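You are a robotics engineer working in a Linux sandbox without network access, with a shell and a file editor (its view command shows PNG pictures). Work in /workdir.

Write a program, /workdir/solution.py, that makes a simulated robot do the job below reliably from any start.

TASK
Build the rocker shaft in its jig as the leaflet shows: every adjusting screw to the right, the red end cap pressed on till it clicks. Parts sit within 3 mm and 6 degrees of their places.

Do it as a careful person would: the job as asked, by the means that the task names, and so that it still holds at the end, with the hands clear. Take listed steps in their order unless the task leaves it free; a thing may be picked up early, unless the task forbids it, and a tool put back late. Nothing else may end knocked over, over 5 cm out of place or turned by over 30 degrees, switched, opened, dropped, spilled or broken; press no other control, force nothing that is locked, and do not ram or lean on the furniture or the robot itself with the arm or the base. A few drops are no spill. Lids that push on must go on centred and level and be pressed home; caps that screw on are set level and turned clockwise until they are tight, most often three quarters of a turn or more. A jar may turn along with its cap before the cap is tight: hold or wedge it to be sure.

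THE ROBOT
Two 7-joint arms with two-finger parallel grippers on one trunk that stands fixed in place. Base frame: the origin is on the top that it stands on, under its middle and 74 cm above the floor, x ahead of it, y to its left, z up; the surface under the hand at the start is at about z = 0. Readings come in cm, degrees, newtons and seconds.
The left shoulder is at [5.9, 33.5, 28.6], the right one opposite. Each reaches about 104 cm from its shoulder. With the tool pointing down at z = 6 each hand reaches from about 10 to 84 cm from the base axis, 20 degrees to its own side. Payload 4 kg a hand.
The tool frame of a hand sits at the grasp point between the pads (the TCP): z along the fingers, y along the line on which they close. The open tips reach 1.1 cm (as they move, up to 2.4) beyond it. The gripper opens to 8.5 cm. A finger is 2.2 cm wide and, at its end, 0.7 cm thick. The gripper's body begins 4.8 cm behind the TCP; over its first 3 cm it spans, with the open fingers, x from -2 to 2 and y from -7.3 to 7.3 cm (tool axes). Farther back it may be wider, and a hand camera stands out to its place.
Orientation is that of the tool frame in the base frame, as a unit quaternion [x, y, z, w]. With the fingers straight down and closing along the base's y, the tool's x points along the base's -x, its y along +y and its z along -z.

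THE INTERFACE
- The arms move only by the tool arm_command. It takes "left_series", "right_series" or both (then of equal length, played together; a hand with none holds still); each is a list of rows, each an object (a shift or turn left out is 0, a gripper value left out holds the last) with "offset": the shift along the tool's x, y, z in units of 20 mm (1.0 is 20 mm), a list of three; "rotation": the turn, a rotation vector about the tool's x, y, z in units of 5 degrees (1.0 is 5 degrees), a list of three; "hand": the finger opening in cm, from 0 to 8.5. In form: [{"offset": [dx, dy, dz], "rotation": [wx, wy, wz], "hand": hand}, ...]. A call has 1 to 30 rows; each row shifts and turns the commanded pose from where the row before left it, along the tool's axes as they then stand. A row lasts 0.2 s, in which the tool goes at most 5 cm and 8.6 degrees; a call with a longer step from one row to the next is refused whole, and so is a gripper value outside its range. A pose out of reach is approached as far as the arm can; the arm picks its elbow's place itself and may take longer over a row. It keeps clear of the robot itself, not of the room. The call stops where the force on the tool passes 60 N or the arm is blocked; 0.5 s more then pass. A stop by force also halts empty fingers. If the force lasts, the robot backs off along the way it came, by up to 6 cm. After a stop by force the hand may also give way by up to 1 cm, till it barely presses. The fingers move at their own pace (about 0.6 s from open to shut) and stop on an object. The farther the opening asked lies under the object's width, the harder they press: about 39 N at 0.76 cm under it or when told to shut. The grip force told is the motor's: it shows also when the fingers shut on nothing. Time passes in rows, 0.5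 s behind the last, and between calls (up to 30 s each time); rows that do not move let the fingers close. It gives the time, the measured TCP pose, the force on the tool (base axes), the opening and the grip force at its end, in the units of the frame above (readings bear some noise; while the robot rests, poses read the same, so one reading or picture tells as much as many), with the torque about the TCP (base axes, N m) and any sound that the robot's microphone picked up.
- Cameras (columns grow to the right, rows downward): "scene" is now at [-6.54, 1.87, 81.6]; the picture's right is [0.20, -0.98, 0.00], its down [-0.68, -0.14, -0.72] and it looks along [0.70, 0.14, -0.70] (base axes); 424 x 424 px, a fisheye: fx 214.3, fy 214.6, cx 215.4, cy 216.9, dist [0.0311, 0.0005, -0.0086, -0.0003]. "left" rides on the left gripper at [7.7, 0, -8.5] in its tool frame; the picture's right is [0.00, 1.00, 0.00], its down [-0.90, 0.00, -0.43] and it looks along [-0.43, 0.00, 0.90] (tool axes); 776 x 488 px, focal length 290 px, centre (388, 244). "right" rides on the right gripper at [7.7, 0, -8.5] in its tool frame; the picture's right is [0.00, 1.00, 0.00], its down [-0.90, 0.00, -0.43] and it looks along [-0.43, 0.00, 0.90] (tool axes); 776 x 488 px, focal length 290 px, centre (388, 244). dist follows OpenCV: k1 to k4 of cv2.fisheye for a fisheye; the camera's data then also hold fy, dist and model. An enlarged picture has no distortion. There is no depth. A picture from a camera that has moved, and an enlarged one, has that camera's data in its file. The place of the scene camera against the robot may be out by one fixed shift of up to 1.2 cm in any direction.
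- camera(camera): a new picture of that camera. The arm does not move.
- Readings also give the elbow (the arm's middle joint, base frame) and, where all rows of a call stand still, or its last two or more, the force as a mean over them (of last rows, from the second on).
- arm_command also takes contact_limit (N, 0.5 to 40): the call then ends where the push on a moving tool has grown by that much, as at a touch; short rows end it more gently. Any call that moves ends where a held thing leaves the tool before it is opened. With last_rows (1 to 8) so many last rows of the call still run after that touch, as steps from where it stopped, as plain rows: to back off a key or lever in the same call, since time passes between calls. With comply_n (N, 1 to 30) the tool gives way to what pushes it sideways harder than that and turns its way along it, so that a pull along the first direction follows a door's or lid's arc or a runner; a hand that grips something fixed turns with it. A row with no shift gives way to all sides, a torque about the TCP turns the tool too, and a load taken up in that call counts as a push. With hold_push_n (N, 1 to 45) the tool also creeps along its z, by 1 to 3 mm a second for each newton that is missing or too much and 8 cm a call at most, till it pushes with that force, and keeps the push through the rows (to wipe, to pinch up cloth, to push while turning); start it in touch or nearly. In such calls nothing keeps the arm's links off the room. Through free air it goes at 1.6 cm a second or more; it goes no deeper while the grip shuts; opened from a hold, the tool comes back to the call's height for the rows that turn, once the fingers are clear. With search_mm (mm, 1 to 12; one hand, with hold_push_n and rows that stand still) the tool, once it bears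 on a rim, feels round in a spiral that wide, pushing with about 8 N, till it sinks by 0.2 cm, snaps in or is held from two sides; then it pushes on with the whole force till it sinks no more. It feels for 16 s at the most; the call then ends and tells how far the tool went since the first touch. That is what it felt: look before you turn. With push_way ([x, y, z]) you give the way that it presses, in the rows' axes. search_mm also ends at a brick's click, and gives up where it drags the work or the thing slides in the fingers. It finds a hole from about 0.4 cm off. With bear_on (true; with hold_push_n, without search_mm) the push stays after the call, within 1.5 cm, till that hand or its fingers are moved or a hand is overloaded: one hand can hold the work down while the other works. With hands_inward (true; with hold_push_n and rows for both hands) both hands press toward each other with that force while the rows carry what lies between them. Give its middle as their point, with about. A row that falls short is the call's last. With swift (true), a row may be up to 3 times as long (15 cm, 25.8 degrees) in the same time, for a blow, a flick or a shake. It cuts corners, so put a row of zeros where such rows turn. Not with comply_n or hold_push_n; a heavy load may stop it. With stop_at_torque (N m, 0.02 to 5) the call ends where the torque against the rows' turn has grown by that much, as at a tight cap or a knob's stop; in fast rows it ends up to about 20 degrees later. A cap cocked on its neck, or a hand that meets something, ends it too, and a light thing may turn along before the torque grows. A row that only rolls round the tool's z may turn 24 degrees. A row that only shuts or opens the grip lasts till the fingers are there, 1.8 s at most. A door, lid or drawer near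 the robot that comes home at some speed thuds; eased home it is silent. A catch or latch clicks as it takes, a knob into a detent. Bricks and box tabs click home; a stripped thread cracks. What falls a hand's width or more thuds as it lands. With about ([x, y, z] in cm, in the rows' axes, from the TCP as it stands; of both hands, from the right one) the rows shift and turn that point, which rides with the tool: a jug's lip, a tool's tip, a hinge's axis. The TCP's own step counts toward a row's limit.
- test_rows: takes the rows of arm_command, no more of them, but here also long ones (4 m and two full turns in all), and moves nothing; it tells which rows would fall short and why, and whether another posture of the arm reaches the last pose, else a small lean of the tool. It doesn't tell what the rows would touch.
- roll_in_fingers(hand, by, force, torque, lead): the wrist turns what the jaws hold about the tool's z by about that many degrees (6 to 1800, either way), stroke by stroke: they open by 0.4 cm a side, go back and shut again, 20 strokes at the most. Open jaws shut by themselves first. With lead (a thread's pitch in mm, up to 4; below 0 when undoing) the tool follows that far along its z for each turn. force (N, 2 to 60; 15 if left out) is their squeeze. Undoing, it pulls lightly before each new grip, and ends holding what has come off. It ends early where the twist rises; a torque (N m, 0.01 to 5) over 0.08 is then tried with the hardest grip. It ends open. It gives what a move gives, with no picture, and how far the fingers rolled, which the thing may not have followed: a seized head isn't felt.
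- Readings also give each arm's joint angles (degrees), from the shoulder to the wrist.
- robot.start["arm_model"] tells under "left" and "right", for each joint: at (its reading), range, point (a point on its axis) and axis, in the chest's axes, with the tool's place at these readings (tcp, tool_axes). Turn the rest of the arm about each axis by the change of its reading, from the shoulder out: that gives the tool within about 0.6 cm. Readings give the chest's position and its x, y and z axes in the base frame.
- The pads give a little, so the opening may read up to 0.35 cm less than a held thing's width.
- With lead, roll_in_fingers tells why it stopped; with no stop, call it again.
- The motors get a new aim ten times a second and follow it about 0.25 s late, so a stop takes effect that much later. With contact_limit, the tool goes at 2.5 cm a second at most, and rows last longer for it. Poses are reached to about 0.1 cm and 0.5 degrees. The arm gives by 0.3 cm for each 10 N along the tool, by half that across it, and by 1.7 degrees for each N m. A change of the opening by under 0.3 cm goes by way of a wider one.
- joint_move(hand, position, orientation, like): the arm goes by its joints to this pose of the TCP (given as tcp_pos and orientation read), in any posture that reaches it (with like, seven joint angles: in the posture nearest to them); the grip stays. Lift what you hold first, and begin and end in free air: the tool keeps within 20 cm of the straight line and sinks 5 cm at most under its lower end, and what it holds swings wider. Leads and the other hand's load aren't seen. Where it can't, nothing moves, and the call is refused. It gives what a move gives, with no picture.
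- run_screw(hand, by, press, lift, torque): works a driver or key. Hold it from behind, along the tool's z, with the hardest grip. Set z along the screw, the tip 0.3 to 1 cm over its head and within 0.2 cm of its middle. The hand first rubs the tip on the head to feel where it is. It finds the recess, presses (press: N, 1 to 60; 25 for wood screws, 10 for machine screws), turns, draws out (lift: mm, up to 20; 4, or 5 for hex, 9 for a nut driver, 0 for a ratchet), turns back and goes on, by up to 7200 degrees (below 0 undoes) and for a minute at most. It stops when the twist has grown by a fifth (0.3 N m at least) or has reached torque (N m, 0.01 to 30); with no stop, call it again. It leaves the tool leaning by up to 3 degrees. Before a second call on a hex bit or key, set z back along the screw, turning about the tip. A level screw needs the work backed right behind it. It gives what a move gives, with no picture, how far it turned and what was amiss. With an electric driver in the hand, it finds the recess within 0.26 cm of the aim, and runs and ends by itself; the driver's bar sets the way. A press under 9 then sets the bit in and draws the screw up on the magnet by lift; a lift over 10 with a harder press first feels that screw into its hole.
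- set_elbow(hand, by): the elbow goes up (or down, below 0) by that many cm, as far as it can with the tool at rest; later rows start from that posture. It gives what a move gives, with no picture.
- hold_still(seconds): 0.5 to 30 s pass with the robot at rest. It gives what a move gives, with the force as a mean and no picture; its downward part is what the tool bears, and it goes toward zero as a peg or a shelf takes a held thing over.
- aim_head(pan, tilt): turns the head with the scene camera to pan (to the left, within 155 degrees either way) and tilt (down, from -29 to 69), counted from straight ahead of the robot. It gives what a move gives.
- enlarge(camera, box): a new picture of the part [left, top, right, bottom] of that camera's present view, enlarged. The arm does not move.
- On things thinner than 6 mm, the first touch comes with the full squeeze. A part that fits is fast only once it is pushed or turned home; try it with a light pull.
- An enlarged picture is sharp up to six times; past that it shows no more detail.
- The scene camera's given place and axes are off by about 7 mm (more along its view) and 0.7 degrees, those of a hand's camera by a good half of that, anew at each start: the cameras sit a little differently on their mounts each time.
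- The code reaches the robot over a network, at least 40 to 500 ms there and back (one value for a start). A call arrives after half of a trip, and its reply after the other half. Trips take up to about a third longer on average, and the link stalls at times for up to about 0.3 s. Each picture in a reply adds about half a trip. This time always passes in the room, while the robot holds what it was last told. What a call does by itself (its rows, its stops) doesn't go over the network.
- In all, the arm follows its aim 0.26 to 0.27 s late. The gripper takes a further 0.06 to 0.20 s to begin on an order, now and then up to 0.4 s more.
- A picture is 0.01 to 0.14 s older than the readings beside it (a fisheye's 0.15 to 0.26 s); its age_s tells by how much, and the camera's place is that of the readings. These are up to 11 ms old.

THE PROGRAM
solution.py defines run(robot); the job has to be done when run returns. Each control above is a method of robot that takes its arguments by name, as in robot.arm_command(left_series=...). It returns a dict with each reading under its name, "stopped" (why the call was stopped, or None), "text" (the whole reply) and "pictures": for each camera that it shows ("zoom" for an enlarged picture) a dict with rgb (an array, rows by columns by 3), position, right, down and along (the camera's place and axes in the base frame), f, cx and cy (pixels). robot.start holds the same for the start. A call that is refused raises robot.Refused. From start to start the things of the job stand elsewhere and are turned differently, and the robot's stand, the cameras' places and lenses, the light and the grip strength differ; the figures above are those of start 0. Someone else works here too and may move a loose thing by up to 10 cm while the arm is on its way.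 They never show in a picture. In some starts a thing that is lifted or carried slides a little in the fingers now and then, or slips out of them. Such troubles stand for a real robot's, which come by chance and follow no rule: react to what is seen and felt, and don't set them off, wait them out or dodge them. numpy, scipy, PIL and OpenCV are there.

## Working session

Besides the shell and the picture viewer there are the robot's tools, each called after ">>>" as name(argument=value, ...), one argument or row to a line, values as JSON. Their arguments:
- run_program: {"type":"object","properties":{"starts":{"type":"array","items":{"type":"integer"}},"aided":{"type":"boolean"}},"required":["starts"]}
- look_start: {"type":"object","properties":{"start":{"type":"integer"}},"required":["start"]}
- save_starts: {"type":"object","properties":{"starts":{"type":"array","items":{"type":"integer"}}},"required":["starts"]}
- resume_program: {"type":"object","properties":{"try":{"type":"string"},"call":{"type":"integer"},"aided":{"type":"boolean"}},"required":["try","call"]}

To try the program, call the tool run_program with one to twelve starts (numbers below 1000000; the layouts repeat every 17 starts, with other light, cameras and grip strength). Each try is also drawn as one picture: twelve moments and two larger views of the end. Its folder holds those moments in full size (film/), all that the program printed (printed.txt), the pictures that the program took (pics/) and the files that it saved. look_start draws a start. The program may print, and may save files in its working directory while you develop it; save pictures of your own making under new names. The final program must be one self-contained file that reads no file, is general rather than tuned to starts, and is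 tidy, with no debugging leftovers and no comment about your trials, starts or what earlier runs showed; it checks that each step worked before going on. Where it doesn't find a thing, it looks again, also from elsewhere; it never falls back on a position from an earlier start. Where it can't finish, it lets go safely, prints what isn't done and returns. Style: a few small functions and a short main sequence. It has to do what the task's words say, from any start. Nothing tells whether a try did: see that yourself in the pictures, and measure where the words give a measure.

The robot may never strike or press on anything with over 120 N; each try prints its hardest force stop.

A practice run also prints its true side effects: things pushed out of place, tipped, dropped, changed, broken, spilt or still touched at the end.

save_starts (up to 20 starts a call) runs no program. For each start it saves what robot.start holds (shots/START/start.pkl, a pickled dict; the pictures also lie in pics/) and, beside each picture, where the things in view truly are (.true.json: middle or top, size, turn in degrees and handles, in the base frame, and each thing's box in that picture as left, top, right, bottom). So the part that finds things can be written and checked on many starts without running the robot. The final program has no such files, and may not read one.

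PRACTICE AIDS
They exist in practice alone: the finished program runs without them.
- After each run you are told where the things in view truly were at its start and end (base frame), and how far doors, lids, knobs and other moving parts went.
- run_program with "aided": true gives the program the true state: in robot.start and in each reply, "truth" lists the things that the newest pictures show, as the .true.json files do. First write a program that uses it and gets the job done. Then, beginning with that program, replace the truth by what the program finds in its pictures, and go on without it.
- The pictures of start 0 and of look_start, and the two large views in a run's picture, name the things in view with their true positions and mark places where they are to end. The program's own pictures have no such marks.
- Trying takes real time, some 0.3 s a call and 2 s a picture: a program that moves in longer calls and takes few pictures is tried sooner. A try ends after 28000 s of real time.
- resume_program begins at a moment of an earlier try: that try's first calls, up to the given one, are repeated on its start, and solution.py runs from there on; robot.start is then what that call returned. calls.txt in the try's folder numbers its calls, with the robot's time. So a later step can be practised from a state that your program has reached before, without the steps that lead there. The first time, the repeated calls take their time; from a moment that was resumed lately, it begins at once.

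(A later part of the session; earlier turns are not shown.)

```bash
cd /workdir; cat src/c_find.py src/f_cell.py
```

```text
# ---------------------------------------------------------------- finding things on the bench

PIXELS_PER_CM = 5
COLOURS = {"steel": (-0.25, 0.53, 0.1), "white": (-0.23, 0.52, 0.25), "black": (-0.08, 0.4, -0.8), "any": (0, 0, 0),
           "brass": (0.2, -0.8, -0.1), "copper": (0.8, -0.1, 0), "red": (0.9, 0, -0.9), "plate": (-0.42, 0.22, 0.1),
           "blue": (-0.42, 0.68, -0.05), "navy": (-0.47, 0.68, -0.8)}


@dataclass(eq=False)
class Thing:
    kind: Kind
    pose: np.ndarray
    clarity: float = 1.0  # how well its edges show, from 0 to 1
    evidence: float = 0.0  # the same, summed along the edges and counted from what chance would give

    @classmethod
    def judged(cls, kind, pose, views, screens):
        clarity, length = agreement(views, kind.solid, pose, screens)
        return cls(kind, pose, clarity, (clarity - 0.25) * length)

    @classmethod
    def fitted(cls, kind, pose, views, screens=(), freedom=None, pivot=np.eye(4)):
        """The thing with its edges fitted to the views. Unless told otherwise, it only slides and turns on the bench."""
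        level, rolling = abs(pose[2, 2]) > 0.999, kind.round and abs(pose[2, 2]) < 0.035
        if not freedom:
            freedom = (0.5, 0.5, 0, 0, 0, 0 if kind.round and level else 8) if level or rolling else (0.3, 0.3, 0.3, 6, 6, 6)
            pivot = inv(pose) @ shift(*pose[:3, 3])
        return cls.judged(kind, fit(views, kind.solid, pose, freedom, screens, pivot)[0], views, screens)

    @property
    def place(self):
        return self.pose[:3, 3]

    @property
    def middle(self):
        return apply(self.pose, (self.kind.solid.low + self.kind.solid.high) / 2)

    @property
    def points(self):
        return apply(self.pose, self.kind.solid.points)

    @property
    def body(self):
        return self.kind.solid, self.pose

    def borne(self, bodies):
        """Whether the thing could lie like this on the bench and these bodies, without falling or being sunk in them."""
        points = apply(self.pose, skin(self.kind.solid))
        raised = np.c_[points[:, :2], np.maximum(points[:, 2], 0.38)]  # so that a thin plate under the thing counts
        gaps = np.min([points[:, 2], *(solid.distance(apply(inv(pose), raised), 1) + solid.berth for solid, pose in bodies)], axis=0)
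        feet = points[gaps < 0.5, :2].astype(np.float32)
        return -0.35 < gaps.min() < 0.5 and cv2.pointPolygonTest(cv2.convexHull(feet), self.middle[:2].tolist(), True) > -1

    def weighed(self, bodies, likely=1.0):
        """The thing with less evidence if it lies in an unusual way, or in one that nothing bears."""
        usual = min(lean(self.pose), abs(lean(self.pose) - lean(self.kind.rests[0]))) < 0.01
        return replace(self, evidence=self.evidence * likely * (1 if usual else 0.9) * (1 if self.borne(bodies) else 0.5))


def surest(things):
    return max(things, key=lambda thing: thing.evidence, default=None)


class Plan:
    """Views taken from one spot, redrawn as seen straight down, with each colour measured against the bench's."""

    def __init__(self, views, low, high):
        eye, scale = views[0].pose[:3, 3], 2 * PIXELS_PER_CM
        ys, xs = np.mgrid[high[1]:low[1]:-1 / scale, low[0]:high[0]:1 / scale]
        rgb = np.zeros((*xs.shape, 3), np.float32)
        for view in views:
            pixels = view.project(np.dstack([xs, ys, 0 * xs])).astype(np.float32)
            seen = view.inside(pixels)
            rgb[seen] = cv2.remap(view.rgb, pixels, None, cv2.INTER_LINEAR)[seen]
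        centre = (eye[0] - low[0]) * scale, (high[1] - eye[1]) * scale
        self.view = View(rgb, shift(*eye) @ turn(x=180), scale * eye[2], centre, views[0].robot)
        self.sharpest = views if len(views) == 1 else [self.view]
        colours, self.bench = self.colour_features(cv2.pyrDown(rgb))
        self.features = np.dstack([colours, self.edge_features(rgb)])

    @staticmethod
    def colour_features(rgb):
        """Per pixel: redness, blueness, lightness and their energy, all zero on the bench; and the bench's mask."""
        logs = np.log(rgb + 6)
        tint = np.dstack([logs[..., 0] - logs[..., 1], logs[..., 2] - logs[..., 1]])
        seen = rgb.sum(-1) > 0
        warmth = tint[..., 0] - tint[..., 1]
        bench = seen & (warmth >= np.percentile(warmth[seen], 70))
        for _ in range(4):
            bench = seen & (norm(tint - np.median(tint[bench], 0), axis=-1) < 0.055)
        tint -= np.median(tint[bench], 0)
        light = logs[..., 1] - np.median(logs[..., 1][bench])
        tint /= norm(tint, axis=-1, keepdims=True) + 0.11
        light = np.interp(light, (-1.2, -0.6, 0.05, 0.3), (-1, 0, 0, 0.3)) * (norm(tint, axis=-1) > 0.3)
        features = np.dstack([tint, light]) * seen[..., None]
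        return np.dstack([features, (features ** 2).sum(-1)]).astype(np.float32), bench.astype(np.float32)

    @staticmethod
    def edge_features(rgb):
        """Per pixel: how clearly an edge runs there, as a vector at twice the angle of its normal."""
        logs = np.log(rgb + 25)
        doubled = ((cv2.Sobel(logs, -1, 1, 0) + 1j * cv2.Sobel(logs, -1, 0, 1)) ** 2).sum(-1)
        doubled /= np.abs(doubled) + 0.15
        return cv2.GaussianBlur(cv2.pyrDown(np.dstack([doubled.real, doubled.imag])), (0, 0), 0.8)

    def pixel(self, points):
        return self.view.project(points) / 2

    def point(self, pixels, z=0.0):
        rays = np.append((2 * np.asarray(pixels) - self.view.centre) / self.view.focal, np.ones((len(pixels), 1)), axis=1)
        return apply(self.view.pose, rays * (self.view.pose[2, 3] - z))

    def spots(self, colour, size, screens):
        """The pixels on the bench at which a patch of this colour and about this size stands out, the clearest first."""
        like = np.exp(-((self.features[..., :3] - COLOURS[colour]) ** 2).sum(-1) / 0.2).astype(np.float32)
        peak = cv2.GaussianBlur(like, (0, 0), size) - 0.8 * cv2.GaussianBlur(like, (0, 0), 3 * size)
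        on_bench = cv2.blur(self.bench, (101, 101)) > 0.15
        rows, columns = np.nonzero((peak == cv2.dilate(peak, np.ones((15, 15)))) & (peak > 0.08) & on_bench)
        spots = np.c_[columns, rows][np.argsort(-peak[rows, columns])]
        return spots[~self.view.hidden(self.point(spots, 2.0), screens)]

    def match(self, solid, pose, reach, by_edges=0):
        """Slides a drawing of the solid by up to reach: how well its colours and edges match at best, and its pose there."""
        rim = 3
        origin = np.floor(self.pixel(apply(pose, solid.points)).min(0)).astype(int) - rim
        outlines = [self.pixel(apply(pose, corners)) - origin for corners in solid.corners]
        drawing = np.zeros((*(np.vstack(outlines).max(0).astype(int)[::-1] + rim + 1), 4), np.float32)
        eye = apply(inv(pose), self.view.pose[:3, 3])
        for colour, corners, pixels in zip(solid.colours, solid.corners, outlines):
            if colour != "any" or corners[0, 2] * (eye[2] - corners[0, 2]) > 0:
                paint = (*(2.0 * np.array(COLOURS[colour])), -1e-6 if colour == "any" else -1)
                cv2.fillConvexPoly(drawing, cv2.convexHull((pixels * 16).astype(np.int32)), paint, shift=4)
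        around = (cv2.erode(drawing[..., 3], np.ones((2 * rim + 1,) * 2)) < 0) & (drawing[..., 3] == 0)
        energy = (drawing[..., :3] ** 2).sum() / 4
        drawing[around, :3] -= COLOURS[solid.colours[0]]
        lines = np.zeros((*around.shape, 2))
        if by_edges:
            _, length, pixels, normals, _ = outline(self.view, solid, pose, ())
            doubled = (normals @ [1, 1j]) ** 2 * length * PIXELS_PER_CM * rim / around.sum()
            np.add.at(lines, tuple((pixels / 2 - origin).round().astype(int).T[::-1]), np.c_[doubled.real, doubled.imag])
        drawing = np.dstack([drawing / energy, by_edges * lines])
        margin = int(reach * PIXELS_PER_CM)
        window = cv2.warpAffine(self.features, np.float32([[1, 0, margin - origin[0]], [0, 1, margin - origin[1]]]),
                                tuple(np.array(drawing.shape[1::-1]) + 2 * margin), flags=cv2.INTER_NEAREST)
        _, best, _, at = cv2.minMaxLoc(cv2.matchTemplate(window, drawing.astype(np.float32), cv2.TM_CCORR))
        here, there = self.point([origin, origin + at - margin], pose[2, 3])
        return best, shift(*(there - here)) @ pose

    def best_match(self, kind, poses, reach):
        return max((self.match(kind.solid, pose, reach, 2 * (kind.length < 8)) for pose in poses), key=lambda found: found[0])[1]

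    def guesses(self, kind, spot, upright=False, sectors=1):
        """Rough poses for a thing at this spot: the best for each way in which it can lie and each sector of headings."""
        for rest in [*kind.rests, *kind.propped]:
            if (lean(rest) < 1 or not upright) and Thing(kind, rest).points[:, 2].max() < 0.5 * self.view.pose[2, 3]:
                middle = Thing(kind, rest).middle
                x, y, _ = self.point([spot], middle[2])[0]
                for yaws in [[0]] if kind.round and abs(rest[2, 2]) > 0.9 else np.arange(0, 360, 15).reshape(sectors, -1):
                    poses = [shift(x, y) @ turn(z=yaw) @ shift(*-middle[:2]) @ rest for yaw in yaws]
                    pose = self.best_match(kind, poses, 1.5 + kind.length / 4)
                    poses = [pose @ turn(*yaw * pose[2, :3]) for yaw in np.linspace(-9, 9, 7 if kind.length < 10 else 11)]
                    yield self.best_match(kind, poses, kind.length / 6) if len(yaws) > 1 else pose

    def find(self, kind, screens, upright=False):
        """Whatever could be a thing of this kind, upright or in any of the ways in which it can lie."""
        found, tried = [], []
        for spot in self.spots(*(kind.patch or (kind.solid.colours[0], 4)), screens)[:15]:
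            for pose in self.guesses(kind, spot, upright):
                match = self.match(kind.solid, pose, 0.2)[0]
                if match > 0.15 and not any(np.allclose(pose, other, atol=0.2) for other in tried):
                    tried.append(pose)
                    thing = Thing.fitted(kind, pose, self.sharpest, screens)
                    if thing.clarity > 0.33 and thing.evidence * min(match / 0.6, 1) > 0.7:
                        found.append(thing.weighed(screens, min(match / 0.6, 1)))
        return found

    def overlap(self, a, b):
        """The share of the smaller thing's outline that lies within the other's."""
        shapes = [cv2.convexHull(self.pixel(t.points).astype(np.float32)) for t in (a, b)]
        return cv2.intersectConvexConvex(*shapes)[0] / min(map(cv2.contourArea, shapes))

    def since(self, earlier):
        """This plan with all that looks as it did in an earlier one from the same spot turned into bare bench."""
        change = np.log(cv2.pyrDown(self.view.rgb) + 6) - np.log(cv2.pyrDown(earlier.view.rgb) + 6)
        changed = norm(change - np.median(change, axis=(0, 1)), axis=-1) > 0.12
        plan = copy(self)
        plan.features = self.features * cv2.morphologyEx(changed.astype(np.float32), cv2.MORPH_CLOSE, np.ones((5, 5)))[..., None]
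        return plan

    def find_parts(self, wanted, screens, phantoms, earlier):
        """The surest things of the wanted kinds: those that are clearly upright, then those that may have fallen, then the rest."""
        wanted, kept = list(wanted), []
        for plan, upright, least in (self, True, 0.1), (self.since(earlier) if earlier else self, False, 0), (self, True, 0):
            hiding = screens + [thing.body for thing in kept]
            found = [thing for kind in dict.fromkeys(wanted) if not (upright and kind is SHAFT) for thing in plan.find(kind, hiding, upright)]
            for thing in sorted(found, key=lambda thing: -thing.evidence):
                sure = thing.evidence > least * agreement([self.view], *thing.body, hiding)[1] and (thing.borne(hiding) or not upright)
                others = kept + [phantom for phantom in phantoms if phantom.kind is thing.kind]
                if thing.kind in wanted and sure and all(self.overlap(thing, other) < 0.3 for other in others):
                    kept.append(thing)
                    wanted.remove(thing.kind)
        return kept

    def find_leaflet(self, jig):
        """The leaflet, which faces about the same way as the jig: there is bench all around its sheet's lower rim, and none within."""
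        def bench_at(poses, gap):
            rim = np.vstack([box(range(-19, 20, 2), (0,), (-gap,)), box((-21 - gap, 21 + gap), (0,), range(1, 11))])
            pixels = self.pixel(apply(poses @ shift(y=-9.6) @ turn(x=-27), rim)).astype(np.float32)
            return cv2.remap(self.bench, pixels, None, cv2.INTER_LINEAR).mean(1)

        pose = jig @ shift(y=30)
        for gap, xs, ys, yaws in (2, range(-50, 51, 2), range(-20, 21, 2), range(-24, 25, 3)), (0.8, *[np.arange(-3, 3.1, 0.5)] * 3):
            poses = pose @ np.array([shift(x, y) for x in xs for y in ys])[:, None] @ np.array([turn(z=yaw) for yaw in yaws])
            poses = poses.reshape(-1, 4, 4)
            scores = bench_at(poses, gap) - bench_at(poses, -gap)
            pose = poses[scores.argmax()]
        return Thing(LEAFLET, pose) if scores.max() > 0.35 else None

    def find_bin(self):
        """All the room that the dark blue bin could take up."""
        navy = (norm(self.features[..., :2] - COLOURS["navy"][:2], axis=-1) < 0.12) & (self.features[..., 2] < -0.4)
        outlines = cv2.findContours(navy.astype(np.uint8), cv2.RETR_EXTERNAL, cv2.CHAIN_APPROX_SIMPLE)[0]
        largest = max(outlines, key=cv2.contourArea, default=None)
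        if largest is not None and cv2.contourArea(largest) > 800:
            corners = cv2.boxPoints(cv2.minAreaRect(largest))
            return Thing(Kind("bin", Solid(("navy", np.vstack([self.point(corners, z) for z in (0, 8)])), berth=1)), np.eye(4))

    def find_wall(self, jig):
        """The wall behind the jig, which rises from the far edge of the bench."""
        rows, columns = np.nonzero(cv2.erode(self.bench, np.ones((7, 7))))
        points = apply(inv(jig), self.point(np.c_[columns, rows]))
        depths = np.histogram(points[np.abs(points[:, 0]) < 45, 1], np.arange(100))[0]
        return Thing(WALL, jig @ shift(y=max(30, np.flatnonzero(depths > 100).max() + 1)))


# ---------------------------------------------------------------- what is known about the bench

class Cell:
    """The two arms, the head camera, and everything that has been found on the bench."""

    def __init__(self, robot):
        self.robot = robot
        self.arms = [Arm(robot, side) for side in ("left", "right")]
        robot.aim_head(pan=0, tilt=69)
        self.head = View.of(robot.camera(camera="scene")["pictures"]["scene"])
        self.head_error = np.eye(4)
        self.fixtures = {}  # by name
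        self.loose, self.built = [], []
        self.failures = []  # the arm and the tool's pose of each grasp that went wrong
        self.phantoms = []  # things that a closer look didn't bear out
        self.pending = None  # a part that may be on the shaft but hasn't passed its check
        self.plan = self.first_plan = None  # the head's last view of the whole bench, and the one before any part was moved
        self.rng = np.random.default_rng(0)
        for arm in self.arms:
            self.choose_parking(arm, [-30])

    @property
    def jig(self):
        return self.fixtures["jig"].pose

    def bodies(self, without=None):
        return [(MAST, np.eye(4))] + [t.body for t in [*self.fixtures.values(), *self.loose, *self.built] if t is not without]

    def obstacles(self, arm, without=None, parked=True):
        other = self.arms[arm is self.arms[0]]
        return self.bodies(without) + other.chain.bodies(other.parking if parked else other.joints, 8.5)

    def failed(self, arm, tool):
        return sum(other is arm and alike(tool, pose) for other, pose in self.failures)

    def update(self, old, new=None):
        self.loose = [thing for thing in self.loose if thing is not old] + ([new] if new else [])

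    def enlarged(self, middle, half):
        middle = np.add(self.head.centre, np.multiply(middle, self.head.focal))
        half *= self.head.focal
        picture = self.robot.enlarge(camera="scene", box=np.r_[middle - half, middle + half].tolist())["pictures"]["zoom"]
        view = View.of(picture, [body for arm in self.arms for body in arm.chain.bodies(arm.joints, round(arm.width, 1))])
        return replace(view, pose=self.head_error @ view.pose)

    def head_view(self, point):
        """A close view from the head of what is at this point."""
        ray = unit(apply(inv(self.head_error @ self.head.pose), point))
        return self.enlarged(unit(ray[:2]) * np.arccos(ray[2]), 0.165)

    def survey(self):
        """Finds the fixtures and the parts that are still to be built in, as the head sees them."""
        tiles = [self.enlarged((across, down), 0.26) for down in (-0.245, 0.245) for across in (-0.495, 0, 0.495)]
        plan = self.plan = Plan(tiles, (-25, -75), (90, 70))
        self.loose = []
        if "jig" not in self.fixtures:
            jig = surest(plan.find(JIG, self.bodies()))
            if not jig or jig.evidence < 10:
                raise Setback("the jig is not in view")
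            self.fixtures.update(jig=jig, wall=plan.find_wall(jig.pose))
        self.fixtures.update({thing.kind.name: thing for thing in (plan.find_leaflet(self.jig), plan.find_bin()) if thing})
        for kind in SHAFT_HOLDER, WASHER_HOLDER:
            holder = surest(plan.find(kind, self.bodies(self.fixtures.get(kind.name))))
            if holder and holder.evidence > 1.5:
                self.fixtures[kind.name] = holder
        wanted = ORDER[len(self.built):]
        if SHAFT in wanted and SHAFT_HOLDER.name in self.fixtures:
            shaft = Thing.fitted(SHAFT, self.fixtures[SHAFT_HOLDER.name].pose @ IN_HOLDER, [plan.view], self.bodies())
            if shaft.clarity > 0.3:
                self.loose, wanted = [shaft], wanted[1:]
        self.loose += plan.find_parts(wanted, self.bodies(), self.phantoms, self.first_plan)

    def send(self, arm, posture):
        """Brings the empty hand to a posture; the other arm makes room first."""
        other = self.arms[arm is self.arms[0]]
        for mover, goal in (other, other.parking), (arm, posture):
            if mover.off(goal) > 1.5:
                obstacles = self.obstacles(mover, parked=False) + ([self.pending.body] if self.pending else [])
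                stops = plan_swing(mover, goal, obstacles, self.rng)
                if not stops:
                    raise Setback("the arm has no free way")
                for stop in stops:
                    mover.swing(stop)

    def park(self):
        """Takes both hands out of the way, first the one that is nearer to the middle."""
        self.send(*[(arm, arm.parking) for arm in sorted(self.arms, key=lambda arm: abs(arm.pose[1, 3]))][1])

    def choose_parking(self, arm, bearings=range(60, -31, -15)):
        outward = np.sign(arm.chain.foot[1])
        tools = np.array([shift(*arm.chain.foot) @ turn(z=outward * bearing) @ shift(27, 0, 46) @ pointing_down(-90)
                          for bearing in bearings])
        joints = arm.chain.solve(tools, 0)
        costs = arm.chain.strain(joints, self.bodies()) + crowding(tools, 8.5, self.bodies(), 1.5)
        arm.parking = joints[np.argmin(costs + np.arange(len(costs)) / 10)]

    def view_from(self, arm, point, distance, bearings):
        """Brings the hand's camera to look down at a point from the first of the bearings that is handy."""
        aim = unit(np.array([-0.4, 0, 0.92])) * distance + arm.camera.pose[:3, 3]
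        tools = np.array([shift(*point) @ pointing_down(bearing - 90, tilt) @ shift(*-aim) for bearing in bearings for tilt in (0, 15, -15)])
        obstacles = self.obstacles(arm)
        joints, costs = postures(arm, tools, obstacles)
        costs += crowding(tools, 8.5, [*obstacles, arm.chain.column], 1.9) + np.arange(len(tools)) / 5
        if costs.min() == np.inf:
            return False
        self.send(arm, joints[costs.argmin()])
        return True

    def jig_views(self, arm=None):
        """Views of the shaft from the head and from a hand: this one where it stands, else one that is brought there."""
        foot, middle, top = apply(self.jig, [(0, 0, 4), (0, 0, 10), (0, 0, 19)])
        views = [self.head_view(middle)]
        arm = arm or next((arm for arm in self.arms if self.view_from(arm, middle, 30, heading(self.jig[:3, 1]) + np.array([0, 30, -30]))), None)
        return views + ([arm.look([foot, top], 5)] if arm else [])

    def search(self, kind):
        """Looks for a part with the hands' cameras, first where most of the bench is hidden from the head."""
        grid = apply(self.jig, box(range(-42, 43, 2), range(-36, 19, 2), (1,)))
        hidden = grid[self.plan.view.hidden(grid, [self.fixtures["jig"].body, (MAST, np.eye(4))])]
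        points = apply(self.jig, box((-30, -12, 12, 30), (-26, -8, 10), (0,)))
        found = []
        for point in sorted(points, key=lambda point: -(norm(hidden - point, axis=1) < 16).sum()):
            arms = sorted(self.arms, key=lambda arm: norm(arm.pose[:3, 3] - point))
            if arm := next((arm for arm in arms if self.view_from(arm, point, 32, range(0, 360, 45))), None):
                found += [replace(thing, evidence=thing.evidence / 2 ** sum(norm(thing.place - other.place) < 3 for other in self.phantoms))
                          for thing in Plan([arm.look(point, 21)], point[:2] - 30, point[:2] + 30).find(kind, self.bodies())]
            if found and surest(found).clarity > 0.48 and surest(found).evidence > kind.length:
                break
        if not found:
            raise Setback(f"no {kind.name} is to be seen")
        self.loose.append(surest(found))
        return self.loose[-1:]

    def jig_in(self, view):
        """The jig's pose as one view from a hand shows it."""
        plan, pose = Plan([view], self.jig[:2, 3] - 22, self.jig[:2, 3] + 22), self.jig
        for reach in 6, 2, 1:
            _, pose = plan.match(JIG.solid, pose, reach)
        return Thing.fitted(JIG, pose, [view], self.bodies(self.fixtures["jig"])).pose

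    def calibrate(self, arm):
        """Looks at the jig from several sides, which tells both where it is and how the camera sits on the hand."""
        middle, bearings = apply(self.jig, [0, 0, 4]), heading(self.jig[:3, 0]) + self.rng.uniform(-8, 8) + np.array([0, 20, -20, 40, -40])
        views = [arm.look(middle, 13.5) for side in (20, -70, -160) if self.view_from(arm, middle, 31, bearings + side)]
        if len(views) < 2:
            raise Setback("the hand cannot get to see the jig")
        places = [self.jig_in(view) for view in views]
        pose = shift(*np.mean([place[:3, 3] - places[0][:3, 3] for place in places], axis=0)) @ places[0]
        mount = shift(*np.mean([(pose - place)[:3, 3] @ view.pose[:3, :3] for view, place in zip(views, places)], axis=0))
        for _ in range(4):
            pose, more = fit([view.on(mount) for view in views], JIG.solid, pose, (0.5, 0.5, 0, 0, 0, 1), camera_freedom=(0.4,) * 6)
            mount = mount @ more
        if min(agreement([view.on(mount)], JIG.solid, pose)[0] for view in views) < 0.42:
            raise Setback("the views of the jig don't agree")
        arm.jig, arm.mount = pose, mount

    def align_head(self):
        """Corrects the head camera's place by the jig, which the hands have measured."""
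        view = self.head_view(apply(self.jig, [0, 0, 8]))
        seen = self.jig
        for freedom in (0.5, 0.5, 0.5, 0, 0, 1), (0.5, 0.5, 1, 0.7, 0.7, 1):
            seen = fit([view], JIG.solid, seen, freedom)[0]
        self.fixtures["jig"] = Thing(JIG, between(self.arms[0].jig, self.arms[1].jig, 0.5))
        self.head_error = self.jig @ inv(seen)

    def get_ready(self):
        self.survey()
        for arm in self.arms:
            self.choose_parking(arm)
        for arm in sorted(self.arms, key=lambda arm: abs(arm.pose[1, 3])):
            if arm.jig is None:
                self.calibrate(arm)
        self.park()
        self.align_head()
        self.survey()
        self.first_plan = self.plan
```

```bash
cd /workdir; cat src/d_arm.py src/e_plan.py
```

```text
# ---------------------------------------------------------------- the arms

class Setback(Exception):
    """A step didn't go as meant; the hand is free again or can be opened, and the step may be tried anew."""


class Failure(Exception):
    """The job can't be finished."""


def tip_reach(width):
    """How far the fingertips stand beyond the TCP at this opening."""
    return 2.4 - 5.7 * (1 - np.sqrt(1 - (width / 11.4 - 0.105) ** 2))


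HOUSING = Solid(*[("black", piece) for piece in (
    box((-2, 0), (-1.5, 1.5), (-4.8, -8)), box((0, 2), (-1.5, 1.5), (-4.8, -8)), drum(4, (-8.5, -17), sides=8),
    box((-5.5, -3), (-1.7, 1.7), (-8.3, -12)), box((6.4, 9.8), (-1.3, 1.3), (-8, -14)), box((3.5, 8), (-4.5, 4.5), (-14, -16.5)))])


@cache
def gripper(width, whole=True):
    """The hand with its camera in the tool's frame, or only its fingers."""
    tip, pad, pieces = tip_reach(width), width / 2, []
    for side in np.array([1, -1]):
        pieces += [box((-1.1, 1.1), (side * pad, side * (pad + 0.7)), (tip, tip - 3.75)),
                   box((-0.8, 0.8), (side * (pad + 0.7), side * (pad + 1.4)), (tip - 0.8, tip - 4)),
                   np.vstack([box((-1.5, 1.5), (side * (pad + 0.4), side * (pad + 2)), (tip - 4,)),
                              box((-1.5, 1.5), (side * (pad + 3),), (tip - 4.4,)),
                              box((-1.95, 1.95), (side * 1.5, side * (6.2 + width / 8)), (-7, -8.5))])]
    return Solid(*[("black", piece) for piece in pieces + HOUSING.corners * whole], step=1.3)


@cache
def skin(solid):
    """Points that cover a solid closely enough to test it for collisions."""
    coarse = Solid(*zip(solid.colours, solid.corners), step=1.3)
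    points = np.vstack([coarse.points, coarse.edges[:, :3]])
    return points[np.unique((points / 0.6).round(), axis=0, return_index=True)[1]]


def clearance(poses, points, obstacles, reach=2.0):
    """For each pose, how far the points that ride with it stay from the obstacles, up to reach."""
    middle = (points.min(0) + points.max(0)) / 2
    radius = norm(points - middle, axis=1).max() + reach
    middles = apply(poses, middle[None])[:, 0]
    gaps = np.full(len(poses), reach)
    for solid, place in obstacles:
        back = inv(place)
        near = solid.distance(apply(back, middles), radius) < radius
        if near.any():
            gaps[near] = np.minimum(gaps[near], solid.distance(apply(back @ poses[near], points), reach).min(1))
    return gaps


class Chain:
    """The joints of one arm. Every method works on many postures at once."""

    def __init__(self, model, chest):
        self.points, self.axes = np.add(model["point"], chest), unit(np.array(model["axis"]))
        self.zero, self.limits = np.array(model["at"]), np.array(model["range"], float)
        self.tool = shift(*np.add(model["tcp"], chest))
        self.tool[:3, :3] = Rotation.from_matrix(np.transpose(model["tool_axes"])).as_matrix()
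        self.screws = np.zeros((7, 4, 4))
        self.screws[:, :3, :3] = np.cross(np.eye(3), self.axes[:, None])
        self.screws[:, :3, 3] = np.cross(self.points, self.axes)
        self.foot = self.points[0] * [1, 1, 0]
        self.column = Solid(("white", rod(self.foot, self.foot + [0, 0, 34], 5.5)), berth=1.5), np.eye(4)

    def frames(self, joints):
        """The tool's pose, and a point and the axis of each joint."""
        carried, points, axes = np.tile(np.eye(4), (len(joints), 1, 1)), [], []
        for screw, point, axis, turned in zip(self.screws, self.points, self.axes, np.radians(joints - self.zero).T[..., None, None]):
            points.append(carried[:, :3, :3] @ point + carried[:, :3, 3])
            axes.append(carried[:, :3, :3] @ axis)
            carried = carried @ (np.eye(4) + np.sin(turned) * screw + (1 - np.cos(turned)) * (screw @ screw))
        return carried @ self.tool, np.stack(points, 1), np.stack(axes, 1)

    def follow(self, joints, goals, steps, free=(1,) * 7):
        """The postures in which the goals are reached with the least motion, as the arm itself does; NaN if they aren't."""
        joints = np.array(joints, float)
        lost = np.isnan(joints).any(1)
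        joints[lost] = self.zero
        for _ in range(steps):
            tools, points, axes = self.frames(joints)
            miss = np.c_[(goals[:, :3, 3] - tools[:, :3, 3]) / 30, np.radians(spin(goals @ inv(tools)))]
            slopes = np.dstack([np.cross(axes, tools[:, None, :3, 3] - points) / 30, axes]) * np.array(free)[:, None]
            step = (slopes @ np.linalg.solve(slopes.swapaxes(1, 2) @ slopes + 1e-3 * np.eye(6), miss[..., None]))[..., 0]
            joints += np.degrees(step / np.maximum(1, 2 * np.abs(step).max(1, keepdims=True)))
        joints[lost | (norm(miss, axis=1) > 0.03)] = np.nan
        return joints

    def solve(self, goals, swivel):
        """Postures with the elbow up, swung aside by so much."""
        joints = np.tile([0.0, 20, swivel, 90, 0, 70, 0], (len(goals), 1))
        joints[:, 0] = heading((apply(goals, [[0, 0, -31]])[:, 0] - self.foot).T) * self.axes[0, 2] + swivel
        tools, _, axes = self.frames(joints)
        joints[:, 6] = np.einsum("nk,nk->n", spin(goals @ inv(tools)), axes[:, 6])
        return wrapped(self.follow(joints, goals, 14, free=(1, 1, 0, 1, 1, 1, 1)))

    def strain(self, joints, obstacles):
        """A cost for postures near a joint's end, a singularity or an obstacle; infinite where they won't do."""
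        spare = np.minimum(joints - self.limits[:, 0], self.limits[:, 1] - joints).min(1)
        spare = np.nan_to_num(np.min([spare, joints[:, 3] - 12, joints[:, 5] - 8], axis=0))
        tools, points, _ = self.frames(np.nan_to_num(joints))
        knots = points[:, 1], points[:, 3], points[:, 5], apply(tools, [[0, 0, -18]])[:, 0]
        balls = np.stack([a + (b - a) * k for a, b in zip(knots, knots[1:]) for k in np.linspace(0.2, 1, 5)], 1)[:, 1:]
        gap = np.min([solid.distance(apply(inv(place), balls), 10).min(1) for solid, place in obstacles], axis=0) - 6
        gap = np.minimum(gap, self.column[0].distance(balls[:, 7:], 10).min(1) - 6)
        return np.where((spare > 3) & (gap > 0), np.maximum(0, 15 - spare) / 10 + np.maximum(0, 3 - gap) / 3, np.inf)

    def bodies(self, joints, width):
        """The arm in one posture, as solids."""
        (tool,), (points,), _ = self.frames(np.array([joints]))
        knots = points[1], points[3], points[5], apply(tool, [0, 0, -15])
        links = Solid(*[("white", rod(a - 4 * unit(b - a), b + 4 * unit(b - a), 5.2)) for a, b in zip(knots, knots[1:])], berth=3)
        hand = Solid(*zip(gripper(width).colours, gripper(width).corners), berth=4)
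        return [(self.column[0], np.eye(4)), (links, np.eye(4)), (hand, tool)]


class Arm:
    def __init__(self, robot, side):
        self.robot, self.side = robot, side
        self.heard_click = False
        self.chain = Chain(robot.start["arm_model"][side], robot.start["chest position"])
        self.read(robot.start)
        camera = View.of(robot.start["pictures"][side])
        self.camera = replace(camera, pose=inv(self.pose) @ camera.pose)
        self.mount = np.eye(4)  # how the camera really sits against its given place
        self.jig = None  # the jig's pose as this hand has measured it
        self.parking = self.joints

    def read(self, reply):
        self.pose = shift(*reply[f"{self.side}_tcp_pos"])
        self.pose[:3, :3] = Rotation.from_quat(reply[f"{self.side}_orientation"]).as_matrix()
        self.joints = np.array(reply[f"{self.side}_joint angles"], float)
        self.width = reply[f"{self.side}_width"]
        self.heard_click |= bool(re.search("heard:.*snap", reply["text"]))
        return reply

    def command(self, rows, **options):
        return self.read(self.robot.arm_command(**{f"{self.side}_series": rows}, **options))

    def rows(self, poses, pace, most_turn=8.0):
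        rows = []
        for here, there in zip([self.pose, *poses], poses):
            step = inv(here) @ there
            count = int(np.ceil(max(norm(step[:3, 3]) / pace, norm(spin(step)) / most_turn, 1)))
            part = spin(step) / count
            rows += [{"offset": (step[:3, 3] @ turn(*part * k)[:3, :3] / count / 2).tolist(), "rotation": (part / 5).tolist()}
                     for k in range(count)]
        return rows

    def move(self, *poses, pace=4.0, **options):
        """Goes straight from pose to pose, by so many cm a row, until something stops it."""
        rows = self.rows(poses, pace)
        for first in range(0, len(rows), 30):
            reply = self.command(rows[first:first + 30], **options)
            if reply["stopped"]:
                break
        return reply

    def go(self, *poses, pace=4.0):
        """Like move, but the last pose must be reached."""
        stopped = self.move(*poses, pace=pace)["stopped"]
        distance, angle = apart(self.pose, poses[-1])
        if stopped or distance > 2 or angle > 5:
            raise Setback(stopped or "the arm fell short")

    @property
    def down(self):
        return (-self.pose[2, :3]).tolist()

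    def shifted(self, x=0.0, y=0.0, z=0.0):
        return shift(x, y, z) @ self.pose

    def settle(self, pose, point=(0, 0, 0), within=0.05):
        """Goes to the pose. The arm turns in coarse steps, so shifts alone then bring this point of the tool's frame into place."""
        self.go(pose, pace=1.5)
        for _ in range(5):
            miss = apply(pose, point) - apply(self.pose, point)
            if norm(miss * [1, 1, 0.5]) < within:
                break
            self.go(self.shifted(*0.75 * miss))

    def can_follow(self, poses):
        reply = self.robot.test_rows(**{f"{self.side}_series": self.rows(poses, 100, 90)})
        return "fall short" not in reply["text"]

    def off(self, joints):
        """How many cm the elbow and the hand are from this posture; five degrees at the wrist count as one."""
        _, (here, there), _ = self.chain.frames(np.array([self.joints, joints]))
        return max(norm(here - there, axis=1).max(), np.abs(self.joints - joints)[4:].max() / 5)

    def swing(self, joints):
        """Goes by the joints to this posture, in stages short enough to stay near the straight way."""
        start = self.joints
        count = int(np.ceil((np.abs(joints - start) / [60, 60, 60, 60, 90, 60, 120]).max())) if self.off(joints) > 1.5 else 0
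        for k in range(1, count + 1):
            posture = start + (joints - start) * k / count
            pose = self.chain.frames(posture[None])[0][0]
            reply = self.read(self.robot.joint_move(hand=self.side, position=pose[:3, 3].tolist(), like=posture.tolist(),
                                                    orientation=Rotation.from_matrix(pose[:3, :3]).as_quat().tolist()))
            if reply["stopped"] or self.off(posture) > 10:
                raise Setback(reply["stopped"] or "the arm took another posture")

    def grip(self, width):
        return self.command([{"hand": float(np.clip(width, 0, 8.5))}])

    def look(self, points, margin):
        """A picture from the hand, enlarged on these points and so many cm around them."""
        seen, frame = apply(inv(self.pose), np.reshape(points, (-1, 3))), np.array(self.camera.rgb.shape[1::-1])
        pixels, rim = self.camera.project(seen), margin * self.camera.focal / norm(seen - self.camera.pose[:3, 3], axis=1)[:, None]
        low, high = (pixels - rim).min(0), (pixels + rim).max(0)
        half = frame / 2 * np.clip(((high - low) / frame).max(), 1 / 6, 1)
        middle = np.clip((low + high) / 2, half, frame - half)
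        picture = self.robot.enlarge(camera=self.side, box=np.r_[middle - half, middle + half].tolist())["pictures"]["zoom"]
        return View.of(picture, [(gripper(round(self.width, 1), whole=False), self.pose)]).on(self.mount)


# ---------------------------------------------------------------- choosing how to move

BENCH = Solid(("white", box((-300, 300), (-300, 300), (-20, 0)))), np.eye(4)
LEANS = (0, -20, 20, -33, 33, -45, 45)
LOOK_BACK = shift(z=-10)  # from the grasp to where the hand looks at a part
OVER_STACK = 20.5  # a height at which a carried part passes over everything in the jig


@dataclass
class Grasp:
    thing: Thing
    tool: np.ndarray
    hold: np.ndarray  # the part's pose in the tool's frame, once the pads have squared it up
    width: float
    opening: float
    cost: float


@dataclass
class Goal:
    """Where a part is to go, with three heights above that pose."""
    pose: np.ndarray
    entry: float  # from where it comes straight down
    least: float  # down to where the hand should be able to lead it
    caught: float  # below where it can be let go
    cost: float = 0.0
    stage: int = 0  # 0 is in the jig, 1 on the bench and nearer to upright, 2 on the bench and only handier
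    shun: tuple = (0, 0, 0)  # the line along which the hand's camera had better not look

    @property
    def final(self):
        return self.stage == 0


@dataclass
class Job:
    arm: Arm
    grasp: Grasp
    goal: Goal
    posture: np.ndarray  # of the arm where it looks at the part
    way: list  # the tool's poses from the lift to above the goal
    cost: float


def pointing_down(yaw, tilt=0.0):
    """The tool with its fingers closing along this heading, tilted about that line."""
    return turn(z=yaw - 90) @ turn(y=180 + tilt)


def lowest(solid, pose):
    return apply(pose, solid.points)[:, 2].min()


def grasps(thing, grips, cramped=False):
    """The ways to take a thing, with the fingertips as low as what it lies on allows; if cramped, narrower and higher."""
    kind, found = thing.kind, []
    thin = kind.height < 1
    on_peg = thin and abs(thing.place[2] - WASHER.propped[0][2, 3]) < 0.2
    floor = 0.95 if on_peg else lowest(*thing.body) + (0.07 if thin else 0.25)
    for (point, direction, width, cost), side, tilt in product(grips, (1, -1), LEANS):
        across = side * thing.pose[:3, :3] @ direction
        if abs(across[2]) < (0.14 if kind.round else 0.45):
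            tool, tip = pointing_down(heading(across), tilt), tip_reach(width)
            pad = -0.8 * np.sign(tool[2, 0]) * (thin and tilt != 0), 0, tip - min(kind.height / 2 + 0.15, 0.95)
            tool[:3, 3] = apply(thing.pose, point) - apply(tool, pad)
            tool[2, 3] += max(0, floor - apply(tool, box((-1.1, 1.1), (0,), (tip,)))[:, 2].min())
            if clearance(thing.pose[None], skin(kind.solid), [(HOUSING, tool)]) > 0.5:
                squared = thing.pose @ turn(*tipping(side * np.array(direction), tool[:3, 1] @ thing.pose[:3, :3]))
                opening = min(8.5, round(width + (0.6 if cramped else 1.2), 1))
                found += [Grasp(thing, shift(z=rise) @ tool, inv(shift(z=rise) @ tool) @ squared, width, opening,
                                cost + abs(tilt) / 20 + 2 * abs(across[2]) + 2 * rise + cramped)
                          for rise in (0, 0.45, 0.9) if not rise or cramped and rise < kind.height - 0.6]
    return found


def crowding(tools, width, obstacles, need):
    """A cost for how near the hand comes to the obstacles at each pose; infinite if nearer than need."""
    gaps = clearance(tools, skin(gripper(round(width, 1))), obstacles)
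    return np.where(gaps > need, np.maximum(0, need + 1 - gaps), np.inf)


def postures(arm, tools, obstacles):
    """For each pose of the tool the arm's best posture and its cost."""
    swivels = np.array([0, -30, 30, -60, 60])
    joints = np.stack([arm.chain.solve(tools, swivel) for swivel in swivels])
    costs = np.stack([arm.chain.strain(some, obstacles) for some in joints]) + np.abs(swivels)[:, None] / 60
    best = costs.argmin(0), np.arange(len(tools))
    return joints[best], costs[best]


def carrying_ways(grasp, goal):
    """Ways from the grasp to above the goal, each with a cost: low or high, straight or bent, rolling either way round."""
    solid, hold = grasp.thing.kind.solid, grasp.hold
    sag = 4.5 * (solid is SHAFT.solid)  # room for the shaft to slide down in the fingers
    start, end = grasp.tool, shift(z=goal.entry + sag) @ goal.pose @ inv(hold)
    span = (end - start)[:2, 3]
    aside = unit(span[::-1] * [1, -1])
    brink = max(0.0, 1 - 12 / norm(span + 1e-6))
    low, entry = max(3.4, lowest(*grasp.thing.body) + 2) + sag, lowest(solid, end @ hold)
    roll = wrapped(heading(end[:3, 1]) - heading(start[:3, 1]))
    shapes = [(height, bend * side, cost + 0.3 * abs(side)) for side in (0, 1, -1)
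              for height, bend, cost in ((low, 11, 0), (low + 2.5, 11, 0.7), (OVER_STACK + 1, 15, 2))]
    for (height, bend, cost), yaw in product(shapes, (roll, roll - 360 * np.sign(roll))):
        way = []
        for along, out, turned, level in [(0, 0, 0, height), (brink / 2, 1, 1 / 3, height), (brink, 1, 2 / 3, height),
                                          (0.25 + 0.75 * brink, 0.75, 1, max(height, entry)), (1, 0, 1, max(height, entry))]:
            tool = turn(z=yaw * turned) @ between(start, turn(z=-yaw) @ end, turned)
            tool[:2, 3] = start[:2, 3] + span * along + aside * bend * out
            tool[2, 3] += level - lowest(solid, tool @ hold)
            way.append(tool)
        yield [*way, end], cost + abs(yaw) / 180


def rehearse(arm, joints, ways, obstacles):
    """Follows many ways at once from these postures: the worst strain on each, and the tool's poses leg by leg."""
    strain, legs = np.zeros(len(ways)), []
    for a, b in zip(ways.swapaxes(0, 1), ways.swapaxes(0, 1)[1:]):
        distance, angle = apart(a, b)
        count = int(np.ceil(max(distance.max() / 4, angle.max() / 20, 1)))
        legs.append(np.stack([between(a, b, k / count) for k in range(1, count + 1)], 1))
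        path = [joints := arm.chain.follow(joints, tools, 3) for tools in legs[-1].swapaxes(0, 1)]
        strain = np.maximum(strain, arm.chain.strain(np.vstack(path), obstacles).reshape(count, -1).max(0))
    return strain, legs


def best_way(arm, options, obstacles):
    """Of options, each a grasp, a posture, a goal and a cost, the job that the arm can do best; or None."""
    jobs = [Job(arm, grasp, goal, posture, way, cost + more)
            for grasp, posture, goal, cost in options for way, more in carrying_ways(grasp, goal)]
    ways = np.array([[job.grasp.tool @ LOOK_BACK, job.grasp.tool, *job.way,
                      shift(z=job.goal.least) @ job.goal.pose @ inv(job.grasp.hold)] for job in jobs])
    strain, legs = rehearse(arm, np.array([job.posture for job in jobs]), ways, obstacles)
    best, costs = None, strain + [job.cost for job in jobs]
    for index in np.argsort(costs):
        if costs[index] >= (best.cost if best else np.inf):
            break
        job, grasp = jobs[index], jobs[index].grasp
        lift, tools = legs[1][index], np.vstack([leg[index] for leg in legs[2:-1]])
        tools = np.vstack([tools, between(tools[:-1], tools[1:], 0.5)])
        load = clearance(tools @ grasp.hold, skin(grasp.thing.kind.solid), obstacles).min()
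        cost = costs[index] + max(crowding(tools, grasp.width, obstacles, 0.6).max(), crowding(lift, grasp.width, obstacles, 0.1).max())
        if load > 0.8 and cost < (best.cost if best else np.inf):
            best = replace(job, cost=cost)
    return best


def within_reach(arm, choices, obstacles, from_here=False):
    """The grasps that the arm can do, each with the posture from which it looks at the thing and with a cost."""
    around, obstacles, takes = [*obstacles, arm.chain.column], [*obstacles, BENCH], []
    for opening in {grasp.opening for grasp in choices}:
        some = [grasp for grasp in choices if grasp.opening == opening]
        tools = np.array([grasp.tool for grasp in some])
        costs = np.max([crowding(tools @ shift(z=-back), opening, around, 0.1 + back / 10) for back in (0, 2, 4, 7, 10)], axis=0)
        joints, strain = postures(arm, tools, obstacles)
        if from_here:
            joints, strain = np.tile(arm.joints, (len(some), 1)), 0
        joints = arm.chain.follow(joints, tools @ LOOK_BACK, 6)
        costs += np.maximum(strain, arm.chain.strain(joints, obstacles)) + np.where(clearance(tools, skin(gripper(opening)), [BENCH]) > 0, 0, np.inf)
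        takes += [(grasp, posture, grasp.cost + cost) for grasp, posture, cost in zip(some, joints, costs) if cost < np.inf]
    return takes


def plan_job(arm, takes, goals, obstacles):
    """The best way for one arm to take a thing in one of these ways and bring it to one of its goals; or None."""
    if not takes or not goals:
        return None
    obstacles, pairs = [*obstacles, BENCH], list(product(takes, goals))
    starts = np.array([grasp.tool for grasp, _, _ in takes])[:, None]
    ends = inv(np.array([grasp.hold for grasp, _, _ in takes]))[:, None]
    ends = np.array([shift(z=goal.least) @ goal.pose for goal in goals]) @ ends
    turning = apart(*np.reshape(np.broadcast_arrays(starts, ends), (2, -1, 4, 4)))[1]
    shunned = np.abs((ends[..., :3, 0] * [goal.shun for goal in goals]).sum(-1)).ravel()
    ends = ends.reshape(-1, 4, 4)
    guesses = [take[2] + goal.cost for take, goal in pairs] + shunned + (180 - lean(ends)) / 30 + turning / 180
    ranking = np.array([i for i in np.argsort(guesses) if lean(ends[i]) > 129 and abs(ends[i, 2, 1]) < 0.5])
    widths = np.array([take[0].width for take, _ in pairs])
    for first in range(0, min(len(ranking), 900), 150):
        some = ranking[first:first + 150]
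        costs = guesses[some] + postures(arm, ends[some], obstacles)[1]
        for width in set(widths[some]):
            rows = widths[some] == width
            costs[rows] += crowding(ends[some[rows]], width + 0.5, [*obstacles, arm.chain.column], 0.05) / 2
        options = [(*pairs[some[i]][0][:2], pairs[some[i]][1], costs[i]) for i in np.argsort(costs) if costs[i] < np.inf]
        for group in options[:4], options[4:40:3]:
            job = group and best_way(arm, group, obstacles)
            if job:
                return job


def plan_swing(arm, goal, obstacles, rng):
    """Postures by which the empty hand gets to the goal posture without touching anything; or None."""
    here, obstacles, hand = arm.joints, [*obstacles, BENCH], skin(gripper(round(arm.width, 1)))
    ends = arm.chain.frames(np.array([here, goal]))[0]
    end_gaps = clearance(ends, hand, [*obstacles, arm.chain.column], 3)

    def free(a, b):
        path = np.linspace(a, b, int(np.abs(b - a).max() / 2.5) + 2)
        if not (np.isfinite(arm.chain.strain(path, obstacles)) | (np.abs(path - here).max(1) < 12)).all():
            return False
        tools = arm.chain.frames(path)[0]
        need = (end_gaps - 0.2 + norm(tools[:, None, :3, 3] - ends[:, :3, 3], axis=-1) / 10).min(1)
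        return (clearance(tools, hand, [*obstacles, arm.chain.column], 3) > np.minimum(need, 2.5)).all()

    raised = [arm.chain.follow([here, goal], shift(z=rise) @ ends, 10) for rise in (6, 14)]
    scattered = [here + (goal - here) * rng.random() + rng.normal(0, [25, 20, 15, 20, 15, 15, 15]) * (0.3 + k / 300) for k in range(400)]
    trees = [[here]], [[goal]]
    for via in [goal, *np.vstack(raised), *scattered]:
        if np.isfinite(via).all():
            nearest = [sorted(tree, key=lambda path: norm(path[-1] - via) + 60 * len(path))[:3] for tree in trees]
            links = [next((path + [via] for path in paths if free(path[-1], via)), None) for paths in nearest]
            if all(links):
                return links[0][1:] + links[1][-2::-1]
            for tree, link in zip(trees, links):
                tree += [link] if link else []
```

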